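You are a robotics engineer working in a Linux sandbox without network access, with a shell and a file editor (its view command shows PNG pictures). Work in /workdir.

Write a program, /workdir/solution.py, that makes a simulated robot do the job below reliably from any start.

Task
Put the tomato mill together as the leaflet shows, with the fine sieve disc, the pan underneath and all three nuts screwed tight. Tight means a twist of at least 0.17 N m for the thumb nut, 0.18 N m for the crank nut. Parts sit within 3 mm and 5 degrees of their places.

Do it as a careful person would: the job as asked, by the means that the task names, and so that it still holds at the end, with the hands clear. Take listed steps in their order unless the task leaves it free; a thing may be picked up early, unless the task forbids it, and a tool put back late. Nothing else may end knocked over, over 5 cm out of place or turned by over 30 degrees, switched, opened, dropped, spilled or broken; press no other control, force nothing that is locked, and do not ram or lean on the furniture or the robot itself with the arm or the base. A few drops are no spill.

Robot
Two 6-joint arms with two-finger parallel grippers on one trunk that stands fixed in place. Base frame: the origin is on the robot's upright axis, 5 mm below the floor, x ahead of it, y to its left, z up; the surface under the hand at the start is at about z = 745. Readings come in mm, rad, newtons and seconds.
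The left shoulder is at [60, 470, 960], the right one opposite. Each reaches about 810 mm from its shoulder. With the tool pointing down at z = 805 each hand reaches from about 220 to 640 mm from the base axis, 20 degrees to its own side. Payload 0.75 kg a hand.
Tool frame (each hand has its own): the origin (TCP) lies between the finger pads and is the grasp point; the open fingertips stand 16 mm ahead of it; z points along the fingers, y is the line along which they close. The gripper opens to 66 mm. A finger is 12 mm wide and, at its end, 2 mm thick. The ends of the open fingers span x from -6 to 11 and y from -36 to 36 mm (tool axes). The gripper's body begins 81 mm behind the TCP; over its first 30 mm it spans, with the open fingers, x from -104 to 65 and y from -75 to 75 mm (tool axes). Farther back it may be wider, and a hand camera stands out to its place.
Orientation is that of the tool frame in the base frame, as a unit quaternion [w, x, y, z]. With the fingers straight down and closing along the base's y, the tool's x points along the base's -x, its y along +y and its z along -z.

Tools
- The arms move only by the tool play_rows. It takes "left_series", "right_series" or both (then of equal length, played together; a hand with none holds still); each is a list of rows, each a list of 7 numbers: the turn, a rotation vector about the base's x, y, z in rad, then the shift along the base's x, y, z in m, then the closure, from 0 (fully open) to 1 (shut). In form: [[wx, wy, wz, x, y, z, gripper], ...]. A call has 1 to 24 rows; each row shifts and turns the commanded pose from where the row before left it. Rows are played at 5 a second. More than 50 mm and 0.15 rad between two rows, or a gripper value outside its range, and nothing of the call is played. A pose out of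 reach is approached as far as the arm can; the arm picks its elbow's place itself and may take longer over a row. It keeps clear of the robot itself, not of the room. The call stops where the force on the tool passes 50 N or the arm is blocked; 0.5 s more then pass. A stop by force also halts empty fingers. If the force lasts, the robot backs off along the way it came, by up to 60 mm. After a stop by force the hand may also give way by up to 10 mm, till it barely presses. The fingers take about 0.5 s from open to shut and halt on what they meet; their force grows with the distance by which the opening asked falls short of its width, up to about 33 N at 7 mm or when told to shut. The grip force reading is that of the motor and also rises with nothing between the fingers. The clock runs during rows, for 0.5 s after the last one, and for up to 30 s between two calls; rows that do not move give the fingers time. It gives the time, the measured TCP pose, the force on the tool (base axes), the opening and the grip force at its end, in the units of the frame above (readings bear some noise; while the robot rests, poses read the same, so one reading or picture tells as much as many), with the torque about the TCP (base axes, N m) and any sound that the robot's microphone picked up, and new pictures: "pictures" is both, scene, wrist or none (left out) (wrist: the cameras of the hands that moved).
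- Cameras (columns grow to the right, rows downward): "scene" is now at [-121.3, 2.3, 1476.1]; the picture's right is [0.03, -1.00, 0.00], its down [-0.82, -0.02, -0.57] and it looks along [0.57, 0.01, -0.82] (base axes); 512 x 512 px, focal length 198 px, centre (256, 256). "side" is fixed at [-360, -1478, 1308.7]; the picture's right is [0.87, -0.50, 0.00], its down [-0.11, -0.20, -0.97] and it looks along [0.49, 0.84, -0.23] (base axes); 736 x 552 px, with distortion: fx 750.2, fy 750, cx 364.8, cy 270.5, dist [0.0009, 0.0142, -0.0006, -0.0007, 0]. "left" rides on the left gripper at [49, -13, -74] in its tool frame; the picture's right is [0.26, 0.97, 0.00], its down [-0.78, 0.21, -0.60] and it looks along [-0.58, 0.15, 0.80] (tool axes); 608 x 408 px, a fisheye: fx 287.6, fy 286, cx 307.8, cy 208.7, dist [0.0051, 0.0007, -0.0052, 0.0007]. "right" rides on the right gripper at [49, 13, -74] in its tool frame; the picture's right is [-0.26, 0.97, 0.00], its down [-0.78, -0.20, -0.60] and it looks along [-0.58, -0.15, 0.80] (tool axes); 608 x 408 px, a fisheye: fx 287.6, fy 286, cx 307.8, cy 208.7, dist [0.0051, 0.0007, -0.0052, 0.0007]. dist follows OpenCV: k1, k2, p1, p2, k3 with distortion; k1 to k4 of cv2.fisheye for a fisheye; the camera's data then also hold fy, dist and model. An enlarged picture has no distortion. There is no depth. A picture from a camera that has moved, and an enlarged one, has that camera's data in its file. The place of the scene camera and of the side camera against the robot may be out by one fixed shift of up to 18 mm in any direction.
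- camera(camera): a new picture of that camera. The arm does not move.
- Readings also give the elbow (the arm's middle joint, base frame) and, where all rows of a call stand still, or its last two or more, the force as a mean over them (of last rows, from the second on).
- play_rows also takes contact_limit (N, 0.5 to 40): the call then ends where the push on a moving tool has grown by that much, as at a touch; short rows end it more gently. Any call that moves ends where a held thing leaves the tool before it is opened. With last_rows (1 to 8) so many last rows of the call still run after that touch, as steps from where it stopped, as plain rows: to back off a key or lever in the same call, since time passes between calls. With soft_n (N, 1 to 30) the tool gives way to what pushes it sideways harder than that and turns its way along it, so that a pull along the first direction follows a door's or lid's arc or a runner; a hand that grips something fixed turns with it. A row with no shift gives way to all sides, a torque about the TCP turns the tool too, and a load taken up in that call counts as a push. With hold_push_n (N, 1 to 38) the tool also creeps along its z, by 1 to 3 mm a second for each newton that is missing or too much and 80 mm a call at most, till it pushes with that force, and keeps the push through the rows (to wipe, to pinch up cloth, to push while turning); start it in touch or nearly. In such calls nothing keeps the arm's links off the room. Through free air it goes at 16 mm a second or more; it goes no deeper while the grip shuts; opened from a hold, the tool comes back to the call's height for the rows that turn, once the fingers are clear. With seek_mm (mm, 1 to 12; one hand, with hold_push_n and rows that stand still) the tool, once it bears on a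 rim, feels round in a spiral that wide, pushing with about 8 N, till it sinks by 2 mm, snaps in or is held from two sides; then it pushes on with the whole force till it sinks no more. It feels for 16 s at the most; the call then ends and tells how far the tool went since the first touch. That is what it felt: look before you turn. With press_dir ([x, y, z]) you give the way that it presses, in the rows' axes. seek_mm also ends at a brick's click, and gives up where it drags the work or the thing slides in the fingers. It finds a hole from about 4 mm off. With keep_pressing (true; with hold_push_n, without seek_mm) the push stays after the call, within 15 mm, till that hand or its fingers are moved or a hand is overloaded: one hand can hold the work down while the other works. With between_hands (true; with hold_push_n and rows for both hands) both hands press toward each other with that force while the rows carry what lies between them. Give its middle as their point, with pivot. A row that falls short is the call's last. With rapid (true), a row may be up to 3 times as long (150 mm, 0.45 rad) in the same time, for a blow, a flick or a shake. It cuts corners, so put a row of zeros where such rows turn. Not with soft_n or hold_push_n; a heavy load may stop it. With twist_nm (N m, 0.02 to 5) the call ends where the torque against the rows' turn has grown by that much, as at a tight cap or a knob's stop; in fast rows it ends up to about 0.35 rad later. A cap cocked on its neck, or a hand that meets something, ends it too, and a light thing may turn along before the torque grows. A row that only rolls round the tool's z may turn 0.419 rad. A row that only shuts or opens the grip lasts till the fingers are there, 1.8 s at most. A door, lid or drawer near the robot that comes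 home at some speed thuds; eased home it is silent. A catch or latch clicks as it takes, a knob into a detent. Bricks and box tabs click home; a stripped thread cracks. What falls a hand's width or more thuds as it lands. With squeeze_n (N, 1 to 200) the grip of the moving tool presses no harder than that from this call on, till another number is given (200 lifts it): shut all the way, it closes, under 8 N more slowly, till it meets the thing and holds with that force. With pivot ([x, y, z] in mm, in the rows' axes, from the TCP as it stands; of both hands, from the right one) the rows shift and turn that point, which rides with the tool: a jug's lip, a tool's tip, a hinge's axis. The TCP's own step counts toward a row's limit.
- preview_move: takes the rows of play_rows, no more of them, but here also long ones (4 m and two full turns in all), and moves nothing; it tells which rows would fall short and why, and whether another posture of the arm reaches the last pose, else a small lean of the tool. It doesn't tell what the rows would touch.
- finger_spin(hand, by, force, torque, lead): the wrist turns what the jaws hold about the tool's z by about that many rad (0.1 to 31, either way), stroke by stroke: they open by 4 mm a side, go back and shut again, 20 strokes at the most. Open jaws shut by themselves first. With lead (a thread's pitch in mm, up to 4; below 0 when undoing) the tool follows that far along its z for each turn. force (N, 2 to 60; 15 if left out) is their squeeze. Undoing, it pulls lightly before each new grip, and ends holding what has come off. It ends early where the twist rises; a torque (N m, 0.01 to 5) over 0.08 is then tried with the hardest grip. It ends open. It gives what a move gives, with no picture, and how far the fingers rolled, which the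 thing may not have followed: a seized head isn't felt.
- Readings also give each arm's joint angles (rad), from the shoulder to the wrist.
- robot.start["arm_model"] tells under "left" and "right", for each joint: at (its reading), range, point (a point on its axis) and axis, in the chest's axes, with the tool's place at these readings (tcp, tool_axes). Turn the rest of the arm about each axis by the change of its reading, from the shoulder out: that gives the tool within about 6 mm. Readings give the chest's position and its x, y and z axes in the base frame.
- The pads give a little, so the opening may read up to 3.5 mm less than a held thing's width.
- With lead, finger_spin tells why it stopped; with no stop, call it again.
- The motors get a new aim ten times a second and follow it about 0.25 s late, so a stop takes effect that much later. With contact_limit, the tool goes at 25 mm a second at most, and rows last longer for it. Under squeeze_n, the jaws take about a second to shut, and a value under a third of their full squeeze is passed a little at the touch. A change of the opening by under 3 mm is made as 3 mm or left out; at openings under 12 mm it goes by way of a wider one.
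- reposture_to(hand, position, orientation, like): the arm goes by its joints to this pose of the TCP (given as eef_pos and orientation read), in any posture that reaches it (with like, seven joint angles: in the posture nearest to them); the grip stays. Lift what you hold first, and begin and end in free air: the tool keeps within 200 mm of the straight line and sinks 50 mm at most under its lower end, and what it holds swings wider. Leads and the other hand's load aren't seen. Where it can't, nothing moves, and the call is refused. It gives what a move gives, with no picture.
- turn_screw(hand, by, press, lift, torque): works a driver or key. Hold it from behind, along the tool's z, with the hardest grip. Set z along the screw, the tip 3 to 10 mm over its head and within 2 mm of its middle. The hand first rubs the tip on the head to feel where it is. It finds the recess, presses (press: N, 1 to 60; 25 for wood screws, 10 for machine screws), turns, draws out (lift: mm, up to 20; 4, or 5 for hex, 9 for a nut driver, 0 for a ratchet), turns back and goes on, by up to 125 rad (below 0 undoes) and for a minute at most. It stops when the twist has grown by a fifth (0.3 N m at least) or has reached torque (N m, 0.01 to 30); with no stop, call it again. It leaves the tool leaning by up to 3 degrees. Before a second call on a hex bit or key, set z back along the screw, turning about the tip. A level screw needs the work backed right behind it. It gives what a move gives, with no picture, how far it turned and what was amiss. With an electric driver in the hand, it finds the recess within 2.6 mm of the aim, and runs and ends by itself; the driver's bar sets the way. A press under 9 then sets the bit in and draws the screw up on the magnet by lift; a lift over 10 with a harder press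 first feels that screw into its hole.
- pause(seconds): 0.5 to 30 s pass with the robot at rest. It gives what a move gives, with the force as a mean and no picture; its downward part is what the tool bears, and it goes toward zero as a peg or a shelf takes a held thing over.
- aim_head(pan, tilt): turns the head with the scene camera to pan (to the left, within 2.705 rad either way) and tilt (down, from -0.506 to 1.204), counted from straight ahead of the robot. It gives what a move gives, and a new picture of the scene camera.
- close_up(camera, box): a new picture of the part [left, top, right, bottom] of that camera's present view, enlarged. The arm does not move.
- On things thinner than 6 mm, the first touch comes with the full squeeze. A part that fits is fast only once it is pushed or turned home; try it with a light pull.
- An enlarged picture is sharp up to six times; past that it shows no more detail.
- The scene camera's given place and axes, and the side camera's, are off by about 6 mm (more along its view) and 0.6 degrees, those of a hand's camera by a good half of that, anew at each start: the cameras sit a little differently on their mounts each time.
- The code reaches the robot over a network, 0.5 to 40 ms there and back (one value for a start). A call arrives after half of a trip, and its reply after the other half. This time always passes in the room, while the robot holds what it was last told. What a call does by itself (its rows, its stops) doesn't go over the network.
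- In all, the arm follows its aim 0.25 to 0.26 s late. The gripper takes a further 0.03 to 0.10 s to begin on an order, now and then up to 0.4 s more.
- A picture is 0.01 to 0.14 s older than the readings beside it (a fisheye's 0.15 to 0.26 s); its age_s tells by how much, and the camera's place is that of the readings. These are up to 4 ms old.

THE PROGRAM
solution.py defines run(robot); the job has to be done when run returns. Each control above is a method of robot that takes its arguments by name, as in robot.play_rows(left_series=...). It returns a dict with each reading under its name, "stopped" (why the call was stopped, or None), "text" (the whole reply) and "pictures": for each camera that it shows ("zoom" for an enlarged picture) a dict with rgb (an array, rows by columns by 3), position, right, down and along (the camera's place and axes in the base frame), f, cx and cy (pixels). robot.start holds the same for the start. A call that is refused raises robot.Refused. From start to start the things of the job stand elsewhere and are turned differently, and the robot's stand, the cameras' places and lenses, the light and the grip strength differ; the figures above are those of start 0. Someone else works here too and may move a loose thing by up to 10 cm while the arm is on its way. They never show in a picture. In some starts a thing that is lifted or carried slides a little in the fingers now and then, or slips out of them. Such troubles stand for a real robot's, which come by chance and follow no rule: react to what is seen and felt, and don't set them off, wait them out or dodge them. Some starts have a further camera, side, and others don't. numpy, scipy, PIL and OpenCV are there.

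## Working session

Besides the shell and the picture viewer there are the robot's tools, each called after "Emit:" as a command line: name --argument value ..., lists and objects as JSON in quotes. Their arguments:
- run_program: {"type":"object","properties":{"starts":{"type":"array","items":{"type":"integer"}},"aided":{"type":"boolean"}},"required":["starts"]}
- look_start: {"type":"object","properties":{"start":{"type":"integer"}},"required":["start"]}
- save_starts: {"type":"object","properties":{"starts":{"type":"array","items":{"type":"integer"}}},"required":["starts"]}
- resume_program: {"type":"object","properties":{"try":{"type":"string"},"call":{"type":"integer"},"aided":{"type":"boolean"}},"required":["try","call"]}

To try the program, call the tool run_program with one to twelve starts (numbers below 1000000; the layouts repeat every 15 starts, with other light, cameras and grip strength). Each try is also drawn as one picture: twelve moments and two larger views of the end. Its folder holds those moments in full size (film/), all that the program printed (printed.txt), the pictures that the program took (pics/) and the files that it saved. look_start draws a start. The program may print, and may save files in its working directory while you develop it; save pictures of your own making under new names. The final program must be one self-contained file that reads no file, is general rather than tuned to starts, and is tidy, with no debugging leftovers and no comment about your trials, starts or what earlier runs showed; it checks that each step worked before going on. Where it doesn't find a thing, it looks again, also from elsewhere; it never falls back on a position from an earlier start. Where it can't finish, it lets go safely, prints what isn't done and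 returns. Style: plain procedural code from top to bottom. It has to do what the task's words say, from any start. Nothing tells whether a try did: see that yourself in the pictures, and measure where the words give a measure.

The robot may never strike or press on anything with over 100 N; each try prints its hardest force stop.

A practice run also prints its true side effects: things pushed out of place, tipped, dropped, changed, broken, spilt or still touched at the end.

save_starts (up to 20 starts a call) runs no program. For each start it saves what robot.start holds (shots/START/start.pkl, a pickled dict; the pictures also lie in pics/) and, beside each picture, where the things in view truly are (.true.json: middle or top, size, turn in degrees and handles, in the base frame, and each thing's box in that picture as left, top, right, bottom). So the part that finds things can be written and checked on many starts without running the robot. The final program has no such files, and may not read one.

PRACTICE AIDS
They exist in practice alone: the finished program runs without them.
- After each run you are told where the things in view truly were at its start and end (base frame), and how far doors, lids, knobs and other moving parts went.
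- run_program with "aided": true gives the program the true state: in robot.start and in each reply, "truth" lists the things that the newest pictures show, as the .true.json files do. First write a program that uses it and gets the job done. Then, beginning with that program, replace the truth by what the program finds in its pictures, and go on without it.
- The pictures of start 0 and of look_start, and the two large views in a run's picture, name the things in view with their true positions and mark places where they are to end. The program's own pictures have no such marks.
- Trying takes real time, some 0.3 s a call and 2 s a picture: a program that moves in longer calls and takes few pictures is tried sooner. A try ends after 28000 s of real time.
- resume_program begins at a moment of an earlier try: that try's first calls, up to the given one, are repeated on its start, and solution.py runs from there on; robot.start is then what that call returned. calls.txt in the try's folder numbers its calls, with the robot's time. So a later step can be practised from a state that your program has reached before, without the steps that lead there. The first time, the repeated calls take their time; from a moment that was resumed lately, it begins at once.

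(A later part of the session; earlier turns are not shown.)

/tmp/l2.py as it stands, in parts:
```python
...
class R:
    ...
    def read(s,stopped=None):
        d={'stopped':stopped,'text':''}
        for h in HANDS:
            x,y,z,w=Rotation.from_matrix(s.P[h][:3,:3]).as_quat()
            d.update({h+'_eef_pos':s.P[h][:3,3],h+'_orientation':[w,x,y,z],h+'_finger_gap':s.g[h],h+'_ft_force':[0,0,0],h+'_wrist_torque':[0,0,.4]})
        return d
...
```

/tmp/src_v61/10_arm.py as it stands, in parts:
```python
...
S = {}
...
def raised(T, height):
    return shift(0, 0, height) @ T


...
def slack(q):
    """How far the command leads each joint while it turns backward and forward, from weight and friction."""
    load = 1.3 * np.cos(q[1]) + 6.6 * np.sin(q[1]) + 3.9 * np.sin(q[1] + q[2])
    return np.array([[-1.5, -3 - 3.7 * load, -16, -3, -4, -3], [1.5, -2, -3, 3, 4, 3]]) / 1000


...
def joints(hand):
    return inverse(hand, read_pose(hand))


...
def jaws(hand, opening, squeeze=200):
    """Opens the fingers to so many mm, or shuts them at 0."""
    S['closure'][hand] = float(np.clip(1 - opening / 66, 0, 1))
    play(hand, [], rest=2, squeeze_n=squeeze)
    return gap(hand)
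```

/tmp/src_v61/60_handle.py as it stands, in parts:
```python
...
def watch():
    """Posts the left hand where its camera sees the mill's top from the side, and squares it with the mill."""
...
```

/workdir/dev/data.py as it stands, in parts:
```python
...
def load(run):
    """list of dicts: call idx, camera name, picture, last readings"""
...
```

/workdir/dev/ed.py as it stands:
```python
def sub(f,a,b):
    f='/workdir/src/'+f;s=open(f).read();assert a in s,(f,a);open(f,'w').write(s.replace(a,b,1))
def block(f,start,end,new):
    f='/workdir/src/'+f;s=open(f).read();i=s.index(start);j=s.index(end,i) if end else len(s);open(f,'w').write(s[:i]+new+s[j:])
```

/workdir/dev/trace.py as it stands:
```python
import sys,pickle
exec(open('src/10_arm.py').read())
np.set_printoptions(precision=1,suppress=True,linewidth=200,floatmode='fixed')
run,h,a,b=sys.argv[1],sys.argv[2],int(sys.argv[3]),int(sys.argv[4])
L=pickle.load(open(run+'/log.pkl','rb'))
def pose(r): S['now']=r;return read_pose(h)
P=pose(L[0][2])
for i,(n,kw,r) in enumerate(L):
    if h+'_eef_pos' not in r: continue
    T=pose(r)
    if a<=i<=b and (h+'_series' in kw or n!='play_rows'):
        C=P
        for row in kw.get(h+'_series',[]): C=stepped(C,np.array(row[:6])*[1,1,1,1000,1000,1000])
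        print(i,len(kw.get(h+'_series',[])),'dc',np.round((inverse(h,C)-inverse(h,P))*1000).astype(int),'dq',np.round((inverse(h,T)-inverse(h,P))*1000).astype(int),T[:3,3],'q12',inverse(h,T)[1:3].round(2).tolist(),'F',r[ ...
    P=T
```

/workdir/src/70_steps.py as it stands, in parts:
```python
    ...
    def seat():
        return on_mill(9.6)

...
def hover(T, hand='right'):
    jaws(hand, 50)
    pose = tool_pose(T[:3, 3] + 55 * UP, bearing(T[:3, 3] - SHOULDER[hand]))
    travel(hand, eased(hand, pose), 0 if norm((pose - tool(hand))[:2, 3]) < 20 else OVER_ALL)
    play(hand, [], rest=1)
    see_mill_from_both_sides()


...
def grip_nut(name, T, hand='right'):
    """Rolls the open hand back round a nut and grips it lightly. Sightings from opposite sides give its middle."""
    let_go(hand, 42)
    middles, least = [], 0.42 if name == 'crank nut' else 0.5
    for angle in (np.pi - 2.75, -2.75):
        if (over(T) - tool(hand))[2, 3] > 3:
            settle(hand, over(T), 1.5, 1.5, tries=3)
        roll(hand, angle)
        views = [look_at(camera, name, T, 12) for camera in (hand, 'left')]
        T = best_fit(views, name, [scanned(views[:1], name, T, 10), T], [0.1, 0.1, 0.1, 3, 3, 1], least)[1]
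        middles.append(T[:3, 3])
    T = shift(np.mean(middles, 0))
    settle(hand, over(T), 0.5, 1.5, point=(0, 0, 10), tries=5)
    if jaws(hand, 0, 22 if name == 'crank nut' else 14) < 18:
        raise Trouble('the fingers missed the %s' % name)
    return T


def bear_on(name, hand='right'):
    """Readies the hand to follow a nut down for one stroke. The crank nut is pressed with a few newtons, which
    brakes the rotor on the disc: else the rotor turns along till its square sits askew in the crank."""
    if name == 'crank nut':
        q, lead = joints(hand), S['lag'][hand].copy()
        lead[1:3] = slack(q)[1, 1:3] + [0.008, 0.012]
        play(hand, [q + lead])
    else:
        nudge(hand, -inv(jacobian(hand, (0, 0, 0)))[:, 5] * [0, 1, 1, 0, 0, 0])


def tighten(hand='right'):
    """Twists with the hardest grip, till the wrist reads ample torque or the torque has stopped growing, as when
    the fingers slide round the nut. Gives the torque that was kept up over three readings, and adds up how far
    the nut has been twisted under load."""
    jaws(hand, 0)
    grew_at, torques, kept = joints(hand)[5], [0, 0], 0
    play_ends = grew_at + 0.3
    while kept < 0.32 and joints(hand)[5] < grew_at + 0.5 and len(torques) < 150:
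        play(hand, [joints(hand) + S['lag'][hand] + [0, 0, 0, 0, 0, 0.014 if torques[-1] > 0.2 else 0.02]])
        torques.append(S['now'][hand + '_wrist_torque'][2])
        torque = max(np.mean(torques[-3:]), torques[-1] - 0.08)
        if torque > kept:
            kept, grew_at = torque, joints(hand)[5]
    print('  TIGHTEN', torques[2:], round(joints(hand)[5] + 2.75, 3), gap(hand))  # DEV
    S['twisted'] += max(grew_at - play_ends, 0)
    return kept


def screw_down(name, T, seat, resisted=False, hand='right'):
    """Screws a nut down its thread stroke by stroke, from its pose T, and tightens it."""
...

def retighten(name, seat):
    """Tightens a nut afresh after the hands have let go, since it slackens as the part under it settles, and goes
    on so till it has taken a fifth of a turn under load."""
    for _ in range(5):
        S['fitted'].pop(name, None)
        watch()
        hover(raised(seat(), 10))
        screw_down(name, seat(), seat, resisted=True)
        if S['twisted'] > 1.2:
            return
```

```bash
cd /workdir && n=$(grep -m1 "VARIANT" runs/062_start64/out.txt | cut -d' ' -f1); python3 dev/trace.py runs/062_start64 right $((n+12)) $((n+112)) | sed 's/ dc \[[^]]*\]//; s/q12 \[[^]]*\]//' | cut -c1-170
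```

```text
2000 8 dq [   -1     0     3     1   -14 -3134] [294.2 -45.1 934.4]  F [3.6, 7.7, 0.9] 0.04 42.6 
2003 1 dq [-8  2  8  8  5 -9] [294.5 -48.9 931.2]  F [2.5, 3.7, -1.4] 0.02 42.6 
2004 2 dq [ 2 -2  3  0 -1  0] [293.3 -48.9 931.2]  F [2.8, 5.4, 1.2] 0.03 23.8 
2006 2 dq [-1  0  1  0 -5 -1] [293.9 -48.6 930.6]  F [7.1, 12.3, 3.0] 0.0 23.8 
2007 1 dq [ 2 -2  6 -3 -4  1] [293.2 -49.1 930.0]  F [6.7, 14.1, 16.5] 0.0 23.8 
2008 19 dq [   0   12   -2    4   -2 5544] [292.6 -48.0 924.8]  F [7.4, 16.6, 13.9] 0.07 23.8 
2010 1 dq [-1  1 -3  3  2 -5] [292.7 -47.8 924.9]  F [-2.0, -3.9, 0.3] -0.02 23.8 
2011 2 dq [ 0 -1  1  3  1 -1] [292.1 -47.9 925.0]  F [-4.2, -7.1, -2.8] -0.06 35.6 
2012 2 dq [ 0 -1  2 -1 -3  0] [292.3 -48.0 925.0]  F [-0.4, -0.3, -1.1] -0.03 41.6 
2013 1 dq [  0   3 -24  -1  19   6] [293.5 -45.8 930.7]  F [-3.9, -7.6, -3.9] -0.02 41.6 
2014 1 dq [  1   0  -7 -11  13   7] [294.7 -47.4 932.8]  F [-4.6, -7.2, -3.7] -0.01 41.6 
2015 6 dq [    0    -1    -7    -7    13 -2398] [295.6 -48.6 935.6]  F [-5.4, -9.8, -3.0] 0.01 41.6 
2018 8 dq [    1     1     3    -2   -16 -3146] [296.5 -46.6 934.3]  F [4.3, 9.0, 1.8] 0.0 41.6 
2021 2 dq [  0 -12  25   8 -23 -18] [294.2 -47.5 932.7]  F [7.4, 13.3, 0.0] -0.05 41.6 
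2022 1 dq [ 0 -3  5  3  4  4] [292.9 -49.1 932.6]  F [2.8, 6.6, -2.1] 0.07 41.6 
2023 1 dq [ 0  2 -1 -1 -5  1] [293.6 -48.1 932.2]  F [5.9, 11.6, 0.3] -0.05 41.6 
2024 1 dq [ 0  0  2  0 -2  0] [293.5 -48.2 931.6]  F [7.3, 12.8, 0.7] -0.01 41.6 
2025 1 dq [-3  0  2  7  0  4] [293.5 -48.7 930.9]  F [5.8, 10.3, -0.6] 0.0 41.6 
2026 2 dq [ 1 -6 10 -4 -9  2] [293.5 -49.6 930.8]  F [2.3, 4.7, 0.1] 0.01 23.4 
2028 2 dq [ 0  1 -1  3  3 -1] [293.0 -49.8 930.7]  F [-0.6, 0.2, 0.2] 0.0 23.4 
2029 1 dq [ 1  0  1  0 -1  1] [292.7 -49.8 930.4]  F [5.3, 12.3, 19.0] -0.02 23.4 
2030 24 dq [   4    8    1   -8    3 2832] [291.6 -50.6 926.3]  F [7.0, 12.4, 12.2] 0.05 23.1 
2031 23 dq [  -5    5   -3   13  -10 2713] [292.6 -48.3 924.9]  F [7.0, 14.4, 11.0] 0.02 23.1 
2033 1 dq [-1  0 -1  2  0  0] [292.8 -48.1 925.1]  F [-4.9, -7.7, -0.2] 0.03 23.1 
2034 2 dq [ 0 -1 -2  5  3 -9] [292.1 -47.9 926.1]  F [-4.2, -7.2, -3.9] 0.01 35.0 
2035 2 dq [ 0 -1  1 -1 -2  0] [292.3 -47.8 926.1]  F [0.3, 0.9, -0.9] -0.04 41.9 
2036 1 dq [  0   1 -14 -14  17  19] [294.9 -48.6 929.9]  F [-4.8, -7.1, -4.1] 0.0 41.9 
2037 1 dq [ 3  0 -1 -2  2  3] [294.1 -48.2 930.1]  F [-1.0, -1.8, -3.0] 0.02 41.9 
2038 6 dq [    3     0   -15    -3    18 -2404] [293.6 -47.6 934.5]  F [-0.4, -0.7, 1.1] -0.02 41.9 
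2041 8 dq [    3     0     2     1   -14 -3141] [293.4 -45.0 933.7]  F [2.8, 6.4, 1.5] 0.05 41.9 
2044 1 dq [-3  0  3  1 -2 -6] [294.2 -46.1 932.9]  F [4.9, 7.7, 2.8] 0.01 41.9 
2045 1 dq [ 0  0 10  0 -5  1] [293.2 -47.6 929.7]  F [4.8, 9.2, 1.1] 0.01 41.9 
2046 2 dq [-2  1 -1  3  3 -2] [293.3 -48.1 929.6]  F [3.6, 7.8, 0.7] -0.03 23.8 
2048 2 dq [-1 -1  1  2 -2 -1] [293.4 -48.1 929.6]  F [3.2, 6.4, 1.9] -0.03 23.8 
2049 1 dq [ 0 -1  5  1  0  0] [292.5 -49.3 928.7]  F [4.6, 8.5, 18.7] 0.01 23.8 
2050 24 dq [   2   10   -4   -6    4 2836] [292.5 -49.3 925.1]  F [4.2, 6.3, 11.2] 0.03 23.8 
2051 23 dq [  -3   -1    6    6   -9 2704] [292.6 -49.2 923.8]  F [1.3, 1.5, 10.9] 0.02 23.4 
2053 1 dq [-1  0  0  2 -1 -4] [292.7 -49.2 923.9]  F [-2.2, -3.4, 0.1] 0.0 23.4 
2054 2 dq [-3  1 -2  3  2 -3] [293.4 -49.5 923.8]  F [-3.4, -4.6, -3.4] 0.02 35.6 
2055 2 dq [ 0  0  1 -1 -2  0] [293.6 -49.3 923.8]  F [1.8, 4.0, 0.4] -0.02 41.6 
2056 1 dq [ -1  -1 -15   0  16  11] [294.3 -48.6 928.7]  F [-3.2, -5.5, -4.5] 0.02 41.6 
2057 1 dq [10  1 -3 -9  2 11] [291.9 -46.7 929.3]  F [-2.5, -6.0, -3.3] 0.01 41.6 
2058 1 dq [ 0  1 -4 -1  2  0] [292.4 -46.1 930.2]  F [-3.8, -5.9, -3.4] 0.0 41.6 
2059 6 dq [   -2     0   -11    -6    11 -2405] [294.8 -46.6 933.3]  F [-4.5, -7.1, -2.2] 0.0 41.6 
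2062 8 dq [    0     0     0     1   -17 -3140] [296.2 -43.6 933.4]  F [0.5, 2.0, -0.6] 0.0 41.6 
2065 3 dq [ -4 -11  26   7 -14  -7] [294.6 -47.2 930.9]  F [7.4, 14.9, 1.2] -0.01 41.6 
2066 1 dq [ 1 -3  7  1  3  1] [292.9 -49.1 930.4]  F [4.4, 7.0, -2.8] 0.03 41.6 
2067 1 dq [ 1  0 -1 -5 -8 -1] [294.5 -47.8 930.6]  F [6.3, 11.4, 0.0] 0.03 41.6 
2068 1 dq [-1  0  3  3  1  3] [294.1 -48.5 929.9]  F [5.0, 8.0, -2.3] 0.06 41.6 
2069 2 dq [-2 -3  7  3 -6 -2] [294.0 -49.0 929.4]  F [8.1, 14.4, 0.1] -0.02 23.8 
2071 2 dq [1 0 0 0 3 1] [293.5 -49.4 929.4]  F [3.4, 4.5, 0.1] 0.01 23.8 
2072 1 dq [ 1 -4  9  2 -7 -1] [292.3 -49.9 928.5]  F [8.3, 14.6, 15.0] -0.01 23.8 
2073 24 dq [   3   14   -6   -6   14 2825] [291.5 -51.1 923.8]  F [2.2, 4.0, 11.7] 0.07 23.1 
2074 23 dq [   0    3   -3   11   -6 1476] [290.4 -48.3 923.1]  F [0.0, 2.1, 1.2] -0.05 23.1 stopped in row 14 (right hand): the torque grew by the amoun
2076 1 dq [ 0  0  0  0  0 -2] [290.4 -48.3 923.1]  F [-0.2, -0.2, 0.5] -0.01 23.1 
2077 2 dq [0 0 0 0 0 0] [290.4 -48.3 923.1]  F [-0.1, 0.4, -1.0] 0.04 35.0 
2078 2 dq [0 0 0 0 0 0] [290.4 -48.3 923.1]  F [-1.0, 0.0, 0.0] -0.02 41.9 
2079 1 dq [ -1  -2 -10  -6  17  -1] [291.7 -49.5 926.9]  F [-3.2, -6.6, -3.4] -0.04 41.9 
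2080 1 dq [-1  0 -7 -1  2  3] [293.0 -48.6 928.6]  F [-4.5, -8.7, -3.4] 0.01 41.9 
2081 3 dq [   -1     0    -1    -9     0 -1151] [295.2 -49.6 928.8]  F [0.4, 0.6, -0.9] -0.01 41.9 
2084 8 dq [   -1     0    -1     5    -7 -3152] [295.4 -48.0 928.8]  F [-0.4, 0.3, -1.3] 0.02 41.9 
2087 1 dq [-1  0  0  4  5 -6] [294.6 -48.5 928.8]  F [1.1, 0.3, -1.4] 0.05 41.9 
2088 1 dq [0 0 0 0 0 2] [294.5 -48.5 928.8]  F [0.5, 2.6, -2.3] 0.04 41.9 
2089 1 dq [ 1  0  0  0  0 -1] [294.1 -48.3 928.8]  F [2.9, 4.8, -1.3] 0.03 41.9 
2090 1 dq [0 0 0 0 0 0] [294.1 -48.3 928.8]  F [2.8, 4.7, -1.1] 0.02 41.9 
2091 1 dq [ 4 -2  2 -2 10 13] [291.7 -49.7 929.2]  F [-2.5, -6.0, -3.4] 0.03 41.9 
2092 2 dq [ 3  1 -2 -4  2  4] [291.2 -49.3 929.1]  F [-2.4, -4.2, 0.0] -0.03 23.4 
2094 2 dq [ 0  0  0  0  0 -2] [291.2 -49.2 929.1]  F [-1.9, -3.4, -0.7] -0.02 23.4 
2095 1 dq [ 0 -1  1  0 -3 13] [291.4 -48.9 929.1]  F [3.6, 5.3, -0.7] 0.02 23.4 
2096 1 dq [ 1  1 -1  1  5 15] [290.6 -49.3 929.1]  F [-2.3, -6.1, 1.0] 0.05 23.4 
2097 1 dq [ 0  1 -3  2  0 14] [290.8 -48.6 929.3]  F [3.4, 5.1, -0.4] 0.12 23.4 
2098 1 dq [ 1 -1  2 -1 -2 20] [290.6 -48.5 929.3]  F [-2.5, -5.3, 0.1] 0.14 23.4 
```

```bash
cd /workdir && cat > /tmp/p.py <<'EOF'
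exec(open('dev/ed.py').read())
f='70_steps.py'
sub(f,"jaws(hand, 0, 22 if name == 'crank nut' else 14) < 18","jaws(hand, 0, 14) < 18")
sub(f,"The crank nut is pressed with a few newtons, which","The crank nut is pressed with some 10 N, which")
sub(f,'''        q, lead = joints(hand), S['lag'][hand].copy()
        lead[1:3] = slack(q)[1, 1:3] + [0.008, 0.012]
''','''        jaws(hand, 0)
        q, lead = joints(hand), S['lag'][hand].copy()
        lead[1:3] = slack(q)[1, 1:3] + [0.018, 0.026]
''')
block(f,'def retighten',None,'''def retighten(name, seat):
    """Tightens a nut afresh after the hands have let go, since it may slacken then, and goes on so till it has
    held twice running or has taken a fifth of a turn under load."""
    held = 0
    for _ in range(6):
        before = S['twisted']
        S['fitted'].pop(name, None)
        watch()
        hover(raised(seat(), 10))
        screw_down(name, seat(), seat, resisted=True)
        held = held + 1 if S['twisted'] < before + 0.06 else 0
        if held == 2 or S['twisted'] > 1.2:
            return


''')
EOF
python3 /tmp/p.py; diff -r /tmp/src_v61 src; sh dev/build.sh dev/audit.py; rm -rf /tmp/src_v63; cp -r src /tmp/src_v63
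```

```text
diff -r /tmp/src_v61/70_steps.py src/70_steps.py
205c205
<     if jaws(hand, 0, 22 if name == 'crank nut' else 14) < 18:
---
>     if jaws(hand, 0, 14) < 18:
211c211
<     """Readies the hand to follow a nut down for one stroke. The crank nut is pressed with a few newtons, which
---
>     """Readies the hand to follow a nut down for one stroke. The crank nut is pressed with some 10 N, which
213a214
>         jaws(hand, 0)
215c216
<         lead[1:3] = slack(q)[1, 1:3] + [0.008, 0.012]
---
>         lead[1:3] = slack(q)[1, 1:3] + [0.018, 0.026]
282,284c283,287
<     """Tightens a nut afresh after the hands have let go, since it slackens as the part under it settles, and goes
<     on so till it has taken a fifth of a turn under load."""
<     for _ in range(5):
---
>     """Tightens a nut afresh after the hands have let go, since it may slacken then, and goes on so till it has
>     held twice running or has taken a fifth of a turn under load."""
>     held = 0
>     for _ in range(6):
>         before = S['twisted']
289c292,293
<         if S['twisted'] > 1.2:
---
>         held = held + 1 if S['twisted'] < before + 0.06 else 0
>         if held == 2 or S['twisted'] > 1.2:
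290a295
> 
```

Emit:
run_program --starts '[67,71,75,76,74,73,49,59,64,65,33,53]' --aided true

```text
start 67: the program ran to its end; ended at 1971 s after 1587 calls; force stops 0; side effects: none; picture: runs/063_start67/film.png
truly, at the start (base frame, mm): mill frame middle [491.0, 132.0, 821.0], turned -80.0 degrees; catch pan middle [462.0, 503.0, 770.0], turned -77.0 degrees; fine sieve disc middle [414.0, 330.0, 757.0], turned -77.0 degrees; paddle rotor middle [634.0, -30.0, 802.0], turned -77.0 degrees; coil spring middle [685.0, -154.0, 765.0], turned -77.0 degrees; cross bar middle [548.0, -102.0, 761.0], turned -77.0 degrees; crank middle [631.0, -127.0, 767.0], turned -77.0 degrees; thumb nut middle [473.0, -46.0, 755.0], turned -77.0 degrees; thumb nut middle [487.0, -111.0, 755.0], turned -77.0 degrees; crank nut middle [503.0, -180.0, 756.0], turned -77.0 degrees; pan board middle [465.0, 422.0, 743.0], turned -77.0 degrees; coarse sieve disc middle [552.0, 361.0, 759.0], turned -77.0 degrees
truly, at the end (base frame, mm): mill frame middle [286.0, -48.0, 821.0], turned 172.0 degrees; catch pan middle [291.0, -12.0, 769.0], turned 172.0 degrees; fine sieve disc middle [286.0, -47.0, 822.0], turned -125.0 degrees; paddle rotor middle [286.0, -47.0, 868.0], turned 174.0 degrees; coil spring middle [286.0, -46.0, 867.0], turned 174.0 degrees; cross bar middle [286.0, -47.0, 888.0], turned 172.0 degrees; crank middle [288.0, -18.0, 915.0], turned 175.0 degrees; thumb nut middle [199.0, -37.0, 898.0], turned -20.0 degrees; thumb nut middle [372.0, -60.0, 898.0], turned -17.0 degrees; crank nut middle [286.0, -47.0, 916.0], turned -73.0 degrees; crank board middle [580.0, -95.0, 752.0], turned -77.0 degrees; coarse sieve disc middle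 [552.0, 361.0, 759.0], turned -77.0 degrees; pan board middle [465.0, 422.0, 743.0], turned -77.0 degrees
Trying again, as the pan does not sit in its place.
The thumb nut is tight: the wrist reads 0.32 N m.
The thumb nut is tight: the wrist reads 0.32 N m.
Trying again, as the crank had to be laid out anew.
The crank nut is tight: the wrist reads 0.33 N m.
The crank nut is tight: the wrist reads 0.32 N m.
The crank nut is tight: the wrist reads 0.33 N m.
real 2979 cpu 186

start 71: the program ran to its end; ended at 1823 s after 1504 calls; force stops 0; side effects: none; picture: runs/063_start71/film.png
truly, at the start (base frame, mm): mill frame middle [589.0, -2.0, 825.0], turned -93.0 degrees; catch pan middle [594.0, 345.0, 774.0], turned -92.0 degrees; fine sieve disc middle [508.0, 196.0, 761.0], turned -92.0 degrees; paddle rotor middle [580.0, -213.0, 806.0], turned -97.0 degrees; coil spring middle [589.0, -348.0, 768.0], turned -97.0 degrees; cross bar middle [474.0, -253.0, 765.0], turned -97.0 degrees; crank middle [545.0, -305.0, 771.0], turned -97.0 degrees; thumb nut middle [421.0, -175.0, 758.0], turned -97.0 degrees; thumb nut middle [413.0, -242.0, 758.0], turned -97.0 degrees; crank nut middle [405.0, -313.0, 760.0], turned -97.0 degrees; crank board middle [508.0, -257.0, 755.0], turned -97.0 degrees; pan board middle [577.0, 269.0, 747.0], turned -92.0 degrees; coarse sieve disc middle [641.0, 190.0, 763.0], turned -92.0 degrees
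truly, at the end (base frame, mm): mill frame middle [292.0, -49.0, 825.0], turned 169.0 degrees; catch pan middle [299.0, -12.0, 773.0], turned 169.0 degrees; fine sieve disc middle [291.0, -48.0, 826.0], turned -135.0 degrees; paddle rotor middle [292.0, -47.0, 873.0], turned 164.0 degrees; coil spring middle [291.0, -47.0, 871.0], turned 174.0 degrees; cross bar middle [292.0, -48.0, 893.0], turned 169.0 degrees; crank middle [297.0, -19.0, 920.0], turned 169.0 degrees; thumb nut middle [205.0, -32.0, 903.0], turned 127.0 degrees; thumb nut middle [378.0, -65.0, 903.0], turned 114.0 degrees; crank nut middle [292.0, -47.0, 921.0], turned 61.0 degrees; pan board middle [577.0, 269.0, 747.0], turned -92.0 degrees; crank board middle [508.0, -256.0, 755.0], turned -96.0 degrees; coarse sieve disc middle [641.0, 190.0, 763.0], turned -92.0 degrees
Trying again, as the pan does not sit in its place.
Trying again, as the bar slid in the fingers.
Trying again, as the right arm stopped: stopped in row 1 (right hand): the held thing left the tool; the commanded pose is now the measured one.
The thumb nut is tight: the wrist reads 0.35 N m.
The thumb nut is tight: the wrist reads 0.35 N m.
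The crank nut is tight: the wrist reads 0.32 N m.
The crank nut is tight: the wrist reads 0.32 N m.
The crank nut is tight: the wrist reads 0.37 N m.
real 2764 cpu 188

start 75: the program ran to its end; ended at 1884 s after 1531 calls; force stops 0; side effects: none; picture: runs/063_start75/film.png
truly, at the start (base frame, mm): mill frame middle [499.0, 21.0, 828.0], turned -89.0 degrees; catch pan middle [554.0, 367.0, 778.0], turned -89.0 degrees; fine sieve disc middle [475.0, 216.0, 765.0], turned -89.0 degrees; paddle rotor middle [616.0, -200.0, 809.0], turned -99.0 degrees; coil spring middle [619.0, -335.0, 771.0], turned -99.0 degrees; cross bar middle [510.0, -236.0, 768.0], turned -99.0 degrees; crank middle [578.0, -290.0, 774.0], turned -99.0 degrees; thumb nut middle [460.0, -156.0, 761.0], turned -99.0 degrees; thumb nut middle [449.0, -222.0, 761.0], turned -99.0 degrees; crank nut middle [438.0, -292.0, 763.0], turned -99.0 degrees; crank board middle [542.0, -241.0, 758.0], turned -99.0 degrees
truly, at the end (base frame, mm): mill frame middle [288.0, -51.0, 828.0], turned 168.0 degrees; catch pan middle [296.0, -16.0, 776.0], turned 168.0 degrees; fine sieve disc middle [289.0, -52.0, 829.0], turned -134.0 degrees; paddle rotor middle [288.0, -51.0, 875.0], turned 167.0 degrees; coil spring middle [289.0, -51.0, 874.0], turned -177.0 degrees; cross bar middle [288.0, -51.0, 895.0], turned 168.0 degrees; crank middle [294.0, -22.0, 922.0], turned 168.0 degrees; thumb nut middle [373.0, -70.0, 906.0], turned 143.0 degrees; thumb nut middle [203.0, -33.0, 906.0], turned 175.0 degrees; crank nut middle [289.0, -50.0, 923.0], turned 114.0 degrees; pan board middle [541.0, 292.0, 750.0], turned -89.0 degrees; coarse sieve disc middle [610.0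, 218.0, 766.0], turned -89.0 degrees; crank board middle [544.0, -240.0, 758.0], turned -99.0 degrees
Trying again, as the pan does not sit in its place.
The thumb nut is tight: the wrist reads 0.33 N m.
The thumb nut is tight: the wrist reads 0.32 N m.
The crank nut is tight: the wrist reads 0.32 N m.
The crank nut is tight: the wrist reads 0.32 N m.
real 3064 cpu 187

start 76: the program ran to its end; ended at 1864 s after 1524 calls; force stops 0; side effects: none; picture: runs/063_start76/film.png
truly, at the start (base frame, mm): mill frame middle [609.0, 85.0, 830.0], turned -84.0 degrees; catch pan middle [565.0, 436.0, 778.0], turned -86.0 degrees; fine sieve disc middle [487.0, 281.0, 765.0], turned -86.0 degrees; paddle rotor middle [621.0, -135.0, 811.0], turned -95.0 degrees; coil spring middle [633.0, -271.0, 773.0], turned -95.0 degrees; cross bar middle [516.0, -178.0, 770.0], turned -95.0 degrees; crank middle [588.0, -228.0, 775.0], turned -95.0 degrees; thumb nut middle [461.0, -101.0, 763.0], turned -95.0 degrees; thumb nut middle [455.0, -168.0, 763.0], turned -95.0 degrees; crank nut middle [448.0, -240.0, 764.0], turned -95.0 degrees; crank board middle [550.0, -182.0, 760.0], turned -95.0 degrees; pan board middle [554.0, 360.0, 751.0], turned -86.0 degrees
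truly, at the end (base frame, mm): mill frame middle [279.0, -56.0, 830.0], turned 177.0 degrees; catch pan middle [280.0, -18.0, 777.0], turned 177.0 degrees; fine sieve disc middle [279.0, -55.0, 832.0], turned -124.0 degrees; paddle rotor middle [278.0, -55.0, 878.0], turned 85.0 degrees; coil spring middle [278.0, -54.0, 877.0], turned 130.0 degrees; cross bar middle [278.0, -56.0, 898.0], turned 177.0 degrees; crank middle [278.0, -26.0, 926.0], turned 178.0 degrees; thumb nut middle [367.0, -60.0, 909.0], turned 155.0 degrees; thumb nut middle [190.0, -51.0, 909.0], turned 176.0 degrees; crank nut middle [278.0, -56.0, 927.0], turned 93.0 degrees; crank board middle [549.0, -183.0, 760.0], turned -95.0 degrees; pan board middle [554.0, 360.0, 751.0], turned -86.0 degrees; coarse sieve disc middle [633.0, 290.0, 766.0], turned -86.0 degrees
Trying again, as the pan does not sit in its place.
The thumb nut is tight: the wrist reads 0.35 N m.
The thumb nut is tight: the wrist reads 0.33 N m.
The crank nut is tight: the wrist reads 0.32 N m.
The crank nut is tight: the wrist reads 0.32 N m.
The crank nut is tight: the wrist reads 0.33 N m.
real 3018 cpu 174

start 74: the program ran to its end; ended at 2123 s after 1893 calls; force stops 0; side effects: none; picture: runs/063_start74/film.png
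truly, at the start (base frame, mm): mill frame middle [527.0, 67.0, 817.0], turned -95.0 degrees; catch pan middle [565.0, 418.0, 767.0], turned -87.0 degrees; fine sieve disc middle [491.0, 269.0, 754.0], turned -87.0 degrees; paddle rotor middle [644.0, -141.0, 798.0], turned -88.0 degrees; coil spring middle [671.0, -272.0, 761.0], turned -88.0 degrees; cross bar middle [546.0, -196.0, 758.0], turned -88.0 degrees; crank middle [622.0, -236.0, 764.0], turned -88.0 degrees; thumb nut middle [483.0, -127.0, 751.0], turned -88.0 degrees; thumb nut middle [485.0, -193.0, 751.0], turned -88.0 degrees; crank nut middle [487.0, -263.0, 753.0], turned -88.0 degrees; crank board middle [579.0, -195.0, 749.0], turned -88.0 degrees
truly, at the end (base frame, mm): mill frame middle [294.0, -46.0, 817.0], turned 163.0 degrees; catch pan middle [303.0, -11.0, 766.0], turned 163.0 degrees; fine sieve disc middle [294.0, -46.0, 819.0], turned -134.0 degrees; paddle rotor middle [294.0, -46.0, 864.0], turned 161.0 degrees; coil spring middle [295.0, -46.0, 863.0], turned 172.0 degrees; cross bar middle [294.0, -46.0, 884.0], turned 164.0 degrees; crank middle [301.0, -18.0, 911.0], turned 165.0 degrees; thumb nut middle [211.0, -22.0, 894.0], turned -103.0 degrees; thumb nut middle [377.0, -71.0, 894.0], turned -114.0 degrees; crank nut middle [294.0, -46.0, 912.0], turned -146.0 degrees; pan board middle [555.0, 345.0, 740.0], turned -87.0 degrees; crank board middle [578.0, -195.0, 749.0], turned -88.0 degrees; coarse sieve disc middle [629.0, 276.0, 756.0], turned -87.0 degrees
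Trying again, as the left arm stopped: stopped in row 5 (left hand): the held thing left the tool; the commanded pose is now the measured one.
Trying again, as the pan does not sit in its place.
Trying again, as the right arm stopped: stopped in row 10 (right hand): the held thing left the tool; the commanded pose is now the measured one.
The thumb nut is tight: the wrist reads 0.30 N m.
The thumb nut is tight: the wrist reads 0.28 N m.
The crank nut is tight: the wrist reads 0.31 N m.
The crank nut is tight: the wrist reads 0.31 N m.
The crank nut is tight: the wrist reads 0.31 N m.
real 3491 cpu 213

start 73: the program ran to its end; ended at 2394 s after 1823 calls; force stops 1, the hardest at 50 N; side effects: none; picture: runs/063_start73/film.png
truly, at the start (base frame, mm): mill frame middle [616.0, 108.0, 831.0], turned -89.0 degrees; catch pan middle [599.0, 460.0, 779.0], turned -92.0 degrees; fine sieve disc middle [508.0, 317.0, 766.0], turned -92.0 degrees; paddle rotor middle [607.0, -99.0, 812.0], turned -86.0 degrees; coil spring middle [640.0, -234.0, 773.0], turned -86.0 degrees; cross bar middle [508.0, -160.0, 770.0], turned -86.0 degrees; crank middle [588.0, -198.0, 776.0], turned -86.0 degrees; thumb nut middle [440.0, -91.0, 763.0], turned -86.0 degrees; thumb nut middle [444.0, -159.0, 763.0], turned -86.0 degrees; crank nut middle [449.0, -232.0, 765.0], turned -86.0 degrees; checked towel middle [520.0, -490.0, 769.0], its own corners [[492.0, -481.0, 748.0], [615.0, -437.0, 748.0], [623.0, -527.0, 748.0], [374.0, -586.0, 748.0]], 23% lying open; crank board middle [542.0, -157.0, 760.0], turned -86.0 degrees
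truly, at the end (base frame, mm): mill frame middle [286.0, -50.0, 831.0], turned 174.0 degrees; catch pan middle [293.0, -14.0, 778.0], turned 174.0 degrees; fine sieve disc middle [286.0, -49.0, 833.0], turned -134.0 degrees; paddle rotor middle [285.0, -49.0, 880.0], turned 174.0 degrees; coil spring middle [286.0, -49.0, 879.0], turned -167.0 degrees; cross bar middle [285.0, -49.0, 901.0], turned 174.0 degrees; crank middle [287.0, -19.0, 929.0], turned 176.0 degrees; thumb nut middle [375.0, -60.0, 911.0], turned -163.0 degrees; thumb nut middle [197.0, -40.0, 911.0], turned -173.0 degrees; crank nut middle [285.0, -49.0, 929.0], turned 125.0 degrees; crank board middle [548.0, -160.0, 760.0], turned -86.0 degrees
Trying again, as the right arm stopped: out of reach.
Trying again, as the pan is not where it was expected.
Trying again, as the right arm stopped: stopped in row 7 (right hand): the force on the tool passed its limit at 50 N (the readings are from after the stop); the commanded pose is now the measured one.
The thumb nut is tight: the wrist reads 0.33 N m.
Trying again, as the frame is not where it was expected.
The thumb nut is tight: the wrist reads 0.33 N m.
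The crank nut is tight: the wrist reads 0.32 N m.
The crank nut is tight: the wrist reads 0.34 N m.
real 3757 cpu 277

start 49: the program ran to its end; ended at 2265 s after 2009 calls; force stops 0; side effects: none; picture: runs/063_start49/film.png
truly, at the start (base frame, mm): mill frame middle [618.0, 81.0, 823.0], turned -104.0 degrees; catch pan middle [629.0, 422.0, 772.0], turned -96.0 degrees; fine sieve disc middle [538.0, 290.0, 759.0], turned -96.0 degrees; paddle rotor middle [613.0, -138.0, 804.0], turned -91.0 degrees; coil spring middle [634.0, -271.0, 766.0], turned -91.0 degrees; cross bar middle [512.0, -189.0, 763.0], turned -91.0 degrees; crank middle [587.0, -233.0, 769.0], turned -91.0 degrees; thumb nut middle [452.0, -117.0, 756.0], turned -91.0 degrees; thumb nut middle [451.0, -183.0, 756.0], turned -91.0 degrees; crank nut middle [449.0, -254.0, 758.0], turned -91.0 degrees; crank board middle [545.0, -189.0, 753.0], turned -91.0 degrees
truly, at the end (base frame, mm): mill frame middle [282.0, -58.0, 823.0], turned 163.0 degrees; catch pan middle [291.0, -23.0, 771.0], turned 164.0 degrees; fine sieve disc middle [281.0, -58.0, 824.0], turned -131.0 degrees; paddle rotor middle [281.0, -58.0, 870.0], turned 160.0 degrees; coil spring middle [282.0, -58.0, 869.0], turned -176.0 degrees; cross bar middle [281.0, -58.0, 890.0], turned 163.0 degrees; crank middle [290.0, -30.0, 918.0], turned 162.0 degrees; thumb nut middle [198.0, -33.0, 900.0], turned 155.0 degrees; thumb nut middle [366.0, -83.0, 900.0], turned 137.0 degrees; crank nut middle [281.0, -58.0, 918.0], turned 84.0 degrees; crank board middle [546.0, -190.0, 753.0], turned -91.0 degrees; coarse sieve disc middle [666.0, 276.0, 760.0], turned -96.0 degrees; pan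 board middle [609.0, 354.0, 745.0], turned -96.0 degrees
Trying again, as the pan does not sit in its place.
Trying again, as the pan does not sit in its place.
The thumb nut is tight: the wrist reads 0.28 N m.
The thumb nut is tight: the wrist reads 0.26 N m.
The crank nut is tight: the wrist reads 0.32 N m.
The crank nut is tight: the wrist reads 0.30 N m.
real 3845 cpu 243

start 59: the program ran to its end; ended at 2204 s after 1874 calls; force stops 0; side effects: none; picture: runs/063_start59/film.png
truly, at the start (base frame, mm): mill frame middle [527.0, 67.0, 817.0], turned -95.0 degrees; catch pan middle [565.0, 418.0, 767.0], turned -87.0 degrees; fine sieve disc middle [491.0, 269.0, 754.0], turned -87.0 degrees; paddle rotor middle [644.0, -141.0, 798.0], turned -88.0 degrees; coil spring middle [671.0, -272.0, 761.0], turned -88.0 degrees; cross bar middle [546.0, -196.0, 758.0], turned -88.0 degrees; crank middle [622.0, -236.0, 764.0], turned -88.0 degrees; thumb nut middle [483.0, -127.0, 751.0], turned -88.0 degrees; thumb nut middle [485.0, -193.0, 751.0], turned -88.0 degrees; crank nut middle [487.0, -263.0, 753.0], turned -88.0 degrees; crank board middle [579.0, -195.0, 749.0], turned -88.0 degrees; pan board middle [555.0, 345.0, 740.0], turned -87.0 degrees
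truly, at the end (base frame, mm): mill frame middle [287.0, -42.0, 817.0], turned 169.0 degrees; catch pan middle [293.0, -6.0, 766.0], turned 168.0 degrees; fine sieve disc middle [287.0, -41.0, 819.0], turned -123.0 degrees; paddle rotor middle [286.0, -41.0, 864.0], turned 169.0 degrees; coil spring middle [286.0, -41.0, 863.0], turned -172.0 degrees; cross bar middle [287.0, -42.0, 884.0], turned 169.0 degrees; crank middle [291.0, -13.0, 911.0], turned 170.0 degrees; thumb nut middle [372.0, -58.0, 894.0], turned -120.0 degrees; thumb nut middle [202.0, -26.0, 894.0], turned -84.0 degrees; crank nut middle [286.0, -41.0, 911.0], turned 159.0 degrees; pan board middle [555.0, 345.0, 740.0], turned -87.0 degrees; crank board middle [579.0, -195.0, 749.0], turned -88.0 degrees; coarse sieve disc middle [629.0, 276.0, 756.0], turned -87.0 degrees
Trying again, as the pan does not sit in its place.
The thumb nut is tight: the wrist reads 0.34 N m.
Trying again, as the thumb nut is not where it was expected.
The thumb nut is tight: the wrist reads 0.35 N m.
The crank nut is tight: the wrist reads 0.33 N m.
The crank nut is tight: the wrist reads 0.32 N m.
The crank nut is tight: the wrist reads 0.32 N m.
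The crank nut is tight: the wrist reads 0.32 N m.
The crank nut is tight: the wrist reads 0.34 N m.
The crank nut is tight: the wrist reads 0.33 N m.
real 3399 cpu 210

start 64: the program ran to its end; ended at 2250 s after 1952 calls; force stops 0; side effects: none; picture: runs/063_start64/film.png
truly, at the start (base frame, mm): mill frame middle [618.0, 81.0, 823.0], turned -104.0 degrees; catch pan middle [629.0, 422.0, 772.0], turned -96.0 degrees; fine sieve disc middle [538.0, 290.0, 759.0], turned -96.0 degrees; paddle rotor middle [613.0, -138.0, 804.0], turned -91.0 degrees; coil spring middle [634.0, -271.0, 766.0], turned -91.0 degrees; cross bar middle [512.0, -189.0, 763.0], turned -91.0 degrees; crank middle [587.0, -233.0, 769.0], turned -91.0 degrees; thumb nut middle [452.0, -117.0, 756.0], turned -91.0 degrees; thumb nut middle [451.0, -183.0, 756.0], turned -91.0 degrees; crank nut middle [449.0, -254.0, 758.0], turned -91.0 degrees; crank board middle [545.0, -189.0, 753.0], turned -91.0 degrees; pan board middle [609.0, 354.0, 745.0], turned -96.0 degrees; coarse sieve disc middle [666.0, 276.0, 760.0], turned -96.0 degrees
truly, at the end (base frame, mm): mill frame middle [292.0, -52.0, 823.0], turned 167.0 degrees; catch pan middle [301.0, -17.0, 771.0], turned 167.0 degrees; fine sieve disc middle [292.0, -52.0, 824.0], turned -135.0 degrees; paddle rotor middle [292.0, -51.0, 870.0], turned 168.0 degrees; coil spring middle [293.0, -51.0, 869.0], turned -176.0 degrees; cross bar middle [293.0, -52.0, 890.0], turned 167.0 degrees; crank middle [297.0, -23.0, 918.0], turned 169.0 degrees; thumb nut middle [206.0, -33.0, 900.0], turned -145.0 degrees; thumb nut middle [377.0, -72.0, 900.0], turned 136.0 degrees; crank nut middle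 [292.0, -51.0, 918.0], turned 85.0 degrees; crank board middle [546.0, -191.0, 753.0], turned -91.0 degrees; coarse sieve disc middle [666.0, 276.0, 760.0], turned -96.0 degrees; pan board middle [609.0, 354.0, 745.0], turned -96.0 degrees
Trying again, as the left arm stopped: stopped in row 1 (left hand): the held thing left the tool; the commanded pose is now the measured one.
Trying again, as the pan does not sit in its place.
The thumb nut is tight: the wrist reads 0.30 N m.
Trying again, as the right arm stopped: stopped in row 8 (right hand): the held thing left the tool; the commanded pose is now the measured one.
The thumb nut is tight: the wrist reads 0.33 N m.
Trying again, as the right arm stopped: stopped in row 9 (right hand): the held thing left the tool; the commanded pose is now the measured one.
The crank nut is tight: the wrist reads 0.32 N m.
The crank nut is tight: the wrist reads 0.34 N m.
real 3613 cpu 222

start 65: the program ran to its end; ended at 3034 s after 2670 calls; force stops 0; side effects: none; picture: runs/063_start65/film.png
truly, at the start (base frame, mm): mill frame middle [523.0, -68.0, 823.0], turned -98.0 degrees; catch pan middle [605.0, 281.0, 770.0], turned -99.0 degrees; fine sieve disc middle [496.0, 143.0, 756.0], turned -99.0 degrees; paddle rotor middle [564.0, -278.0, 804.0], turned -101.0 degrees; coil spring middle [563.0, -419.0, 765.0], turned -101.0 degrees; cross bar middle [452.0, -312.0, 761.0], turned -101.0 degrees; crank middle [521.0, -370.0, 767.0], turned -101.0 degrees; thumb nut middle [403.0, -227.0, 754.0], turned -101.0 degrees; thumb nut middle [390.0, -295.0, 754.0], turned -101.0 degrees; crank nut middle [376.0, -368.0, 756.0], turned -101.0 degrees; crank board middle [486.0, -318.0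, 751.0], turned -101.0 degrees; checked towel middle [416.0, -657.0, 759.0], its own corners [[389.0, -645.0, 738.0], [517.0, -616.0, 738.0], [513.0, -706.0, 738.0], [259.0, -735.0, 738.0]], 23% lying open
truly, at the end (base frame, mm): mill frame middle [305.0, -36.0, 823.0], turned 177.0 degrees; catch pan middle [306.0, 3.0, 769.0], turned 177.0 degrees; fine sieve disc middle [305.0, -36.0, 825.0], turned -126.0 degrees; paddle rotor middle [305.0, -37.0, 873.0], turned 177.0 degrees; coil spring middle [305.0, -37.0, 872.0], turned -177.0 degrees; cross bar middle [306.0, -37.0, 894.0], turned 178.0 degrees; crank middle [304.0, -6.0, 923.0], turned -179.0 degrees; thumb nut middle [214.0, -32.0, 905.0], turned -6.0 degrees; thumb nut middle [396.0, -41.0, 905.0], turned -22.0 degrees; crank nut middle [305.0, -37.0, 923.0], turned -41.0 degrees; pan board middle [579.0, 207.0, 742.0], turned -99.0 degrees; coarse sieve disc middle [641.0, 121.0, 757.0], turned -99.0 degrees; crank board middle [485.0, -319.0, 751.0], turned -101.0 degrees
Trying again, as the left arm stopped: stopped in row 13 (left hand): the held thing left the tool; the commanded pose is now the measured one.
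Trying again, as the left arm stopped: stopped in row 21 (left hand): the held thing left the tool; the commanded pose is now the measured one.
Trying again, as the thumb nut is not where it was expected.
Trying again, as the right arm stopped: stopped in row 1 (right hand): the held thing left the tool; the commanded pose is now the measured one.
The thumb nut is tight: the wrist reads 0.30 N m.
Trying again, as the right arm stopped: stopped in row 1 (right hand): the held thing left the tool; the commanded pose is now the measured one.
Trying again, as the thumb nut is not where it was expected.
Trying again, as the right arm stopped: stopped in row 1 (right hand): the held thing left the tool; the commanded pose is now the measured one.
Trying again, as the thumb nut is not where it was expected.
Trying again, as the right arm stopped: stopped in row 1 (right hand): the held thing left the tool; the commanded pose is now the measured one.
The thumb nut is tight: the wrist reads 0.29 N m.
Trying again, as the crank is not where it was expected.
The crank nut is tight: the wrist reads 0.33 N m.
The crank nut is tight: the wrist reads 0.32 N m.
real 4884 cpu 272

start 33: the program ran to its end; ended at 2146 s after 1903 calls; force stops 0; side effects: none; picture: runs/063_start33/film.png
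truly, at the start (base frame, mm): mill frame middle [519.0, 34.0, 818.0], turned -90.0 degrees; catch pan middle [561.0, 381.0, 766.0], turned -90.0 degrees; fine sieve disc middle [475.0, 242.0, 753.0], turned -90.0 degrees; paddle rotor middle [567.0, -179.0, 799.0], turned -89.0 degrees; coil spring middle [593.0, -313.0, 761.0], turned -89.0 degrees; cross bar middle [467.0, -233.0, 758.0], turned -89.0 degrees; crank middle [544.0, -276.0, 763.0], turned -89.0 degrees; thumb nut middle [404.0, -162.0, 751.0], turned -89.0 degrees; thumb nut middle [405.0, -229.0, 751.0], turned -89.0 degrees; crank nut middle [406.0, -301.0, 752.0], turned -89.0 degrees; crank board middle [501.0, -233.0, 748.0], turned -89.0 degrees; checked towel middle [509.0, -568.0, 757.0], its own corners [[481.0, -560.0, 736.0], [603.0, -513.0, 736.0], [613.0, -602.0, 736.0], [366.0, -668.0, 736.0]], 23% lying open
truly, at the end (base frame, mm): mill frame middle [283.0, -54.0, 818.0], turned 173.0 degrees; catch pan middle [287.0, -15.0, 765.0], turned 173.0 degrees; fine sieve disc middle [284.0, -54.0, 819.0], turned -129.0 degrees; paddle rotor middle [284.0, -53.0, 866.0], turned 171.0 degrees; coil spring middle [284.0, -52.0, 865.0], turned 179.0 degrees; cross bar middle [283.0, -54.0, 886.0], turned 173.0 degrees; crank middle [285.0, -24.0, 914.0], turned 176.0 degrees; thumb nut middle [195.0, -43.0, 897.0], turned 23.0 degrees; thumb nut middle [370.0, -65.0, 897.0], turned 2.0 degrees; crank nut middle [283.0, -53.0, 914.0], turned -54.0 degrees; crank board middle [501.0, -233.0, 748.0], turned -89.0 degrees; pan board middle [546.0, 311.0, 739.0], turned -90.0 degrees; coarse sieve disc middle [618.0, 241.0, 755.0], turned -90.0 degrees
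Trying again, as the right arm stopped: stopped in row 8 (right hand): the held thing left the tool; the commanded pose is now the measured one.
The thumb nut is tight: the wrist reads 0.33 N m.
The thumb nut is tight: the wrist reads 0.31 N m.
The crank nut is tight: the wrist reads 0.33 N m.
The crank nut is tight: the wrist reads 0.32 N m.
The crank nut is tight: the wrist reads 0.32 N m.
The crank nut is tight: the wrist reads 0.33 N m.
The crank nut is tight: the wrist reads 0.32 N m.
The crank nut is tight: the wrist reads 0.32 N m.
The crank nut is tight: the wrist reads 0.32 N m.
Trying again, as the crank nut does not sit in its place.
The crank nut is tight: the wrist reads 0.34 N m.
real 3432 cpu 206

start 53: the program ran to its end; ended at 2038 s after 1661 calls; force stops 0; side effects: none; picture: runs/063_start53/film.png
truly, at the start (base frame, mm): mill frame middle [509.0, -12.0, 819.0], turned -96.0 degrees; catch pan middle [573.0, 339.0, 768.0], turned -92.0 degrees; fine sieve disc middle [488.0, 203.0, 754.0], turned -92.0 degrees; paddle rotor middle [602.0, -211.0, 800.0], turned -93.0 degrees; coil spring middle [618.0, -348.0, 761.0], turned -93.0 degrees; cross bar middle [496.0, -258.0, 758.0], turned -93.0 degrees; crank middle [571.0, -307.0, 764.0], turned -93.0 degrees; thumb nut middle [438.0, -182.0, 751.0], turned -93.0 degrees; thumb nut middle [434.0, -250.0, 751.0], turned -93.0 degrees; crank nut middle [429.0, -323.0, 752.0], turned -93.0 degrees; crank board middle [530.0, -260.0, 748.0], turned -93.0 degrees; pan board middle [557.0, 270.0, 740.0], turned -92.0 degrees; coarse sieve disc middle [622.0, 198.0, 756.0], turned -92.0 degrees
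truly, at the end (base frame, mm): mill frame middle [295.0, -49.0, 819.0], turned 175.0 degrees; catch pan middle [299.0, -12.0, 766.0], turned 174.0 degrees; fine sieve disc middle [294.0, -49.0, 821.0], turned -135.0 degrees; paddle rotor middle [294.0, -49.0, 868.0], turned 174.0 degrees; coil spring middle [294.0, -49.0, 866.0], turned -175.0 degrees; cross bar middle [294.0, -49.0, 888.0], turned 175.0 degrees; crank middle [295.0, -19.0, 916.0], turned 177.0 degrees; thumb nut middle [205.0, -41.0, 899.0], turned -133.0 degrees; thumb nut middle [384.0, -58.0, 899.0], turned -156.0 degrees; crank nut middle [294.0, -49.0, 917.0], turned 156.0 degrees; pan board middle [557.0, 270.0, 740.0], turned -92.0 degrees; coarse sieve disc middle [622.0, 198.0, 756.0], turned -92.0 degrees; crank board middle [529.0, -261.0, 748.0], turned -93.0 degrees
Trying again, as the pan is not where it was expected.
Trying again, as the pan does not sit in its place.
The thumb nut is tight: the wrist reads 0.32 N m.
Trying again, as the thumb nut is not where it was expected.
The thumb nut is tight: the wrist reads 0.32 N m.
The crank nut is tight: the wrist reads 0.32 N m.
The crank nut is tight: the wrist reads 0.32 N m.
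real 3324 cpu 217
```

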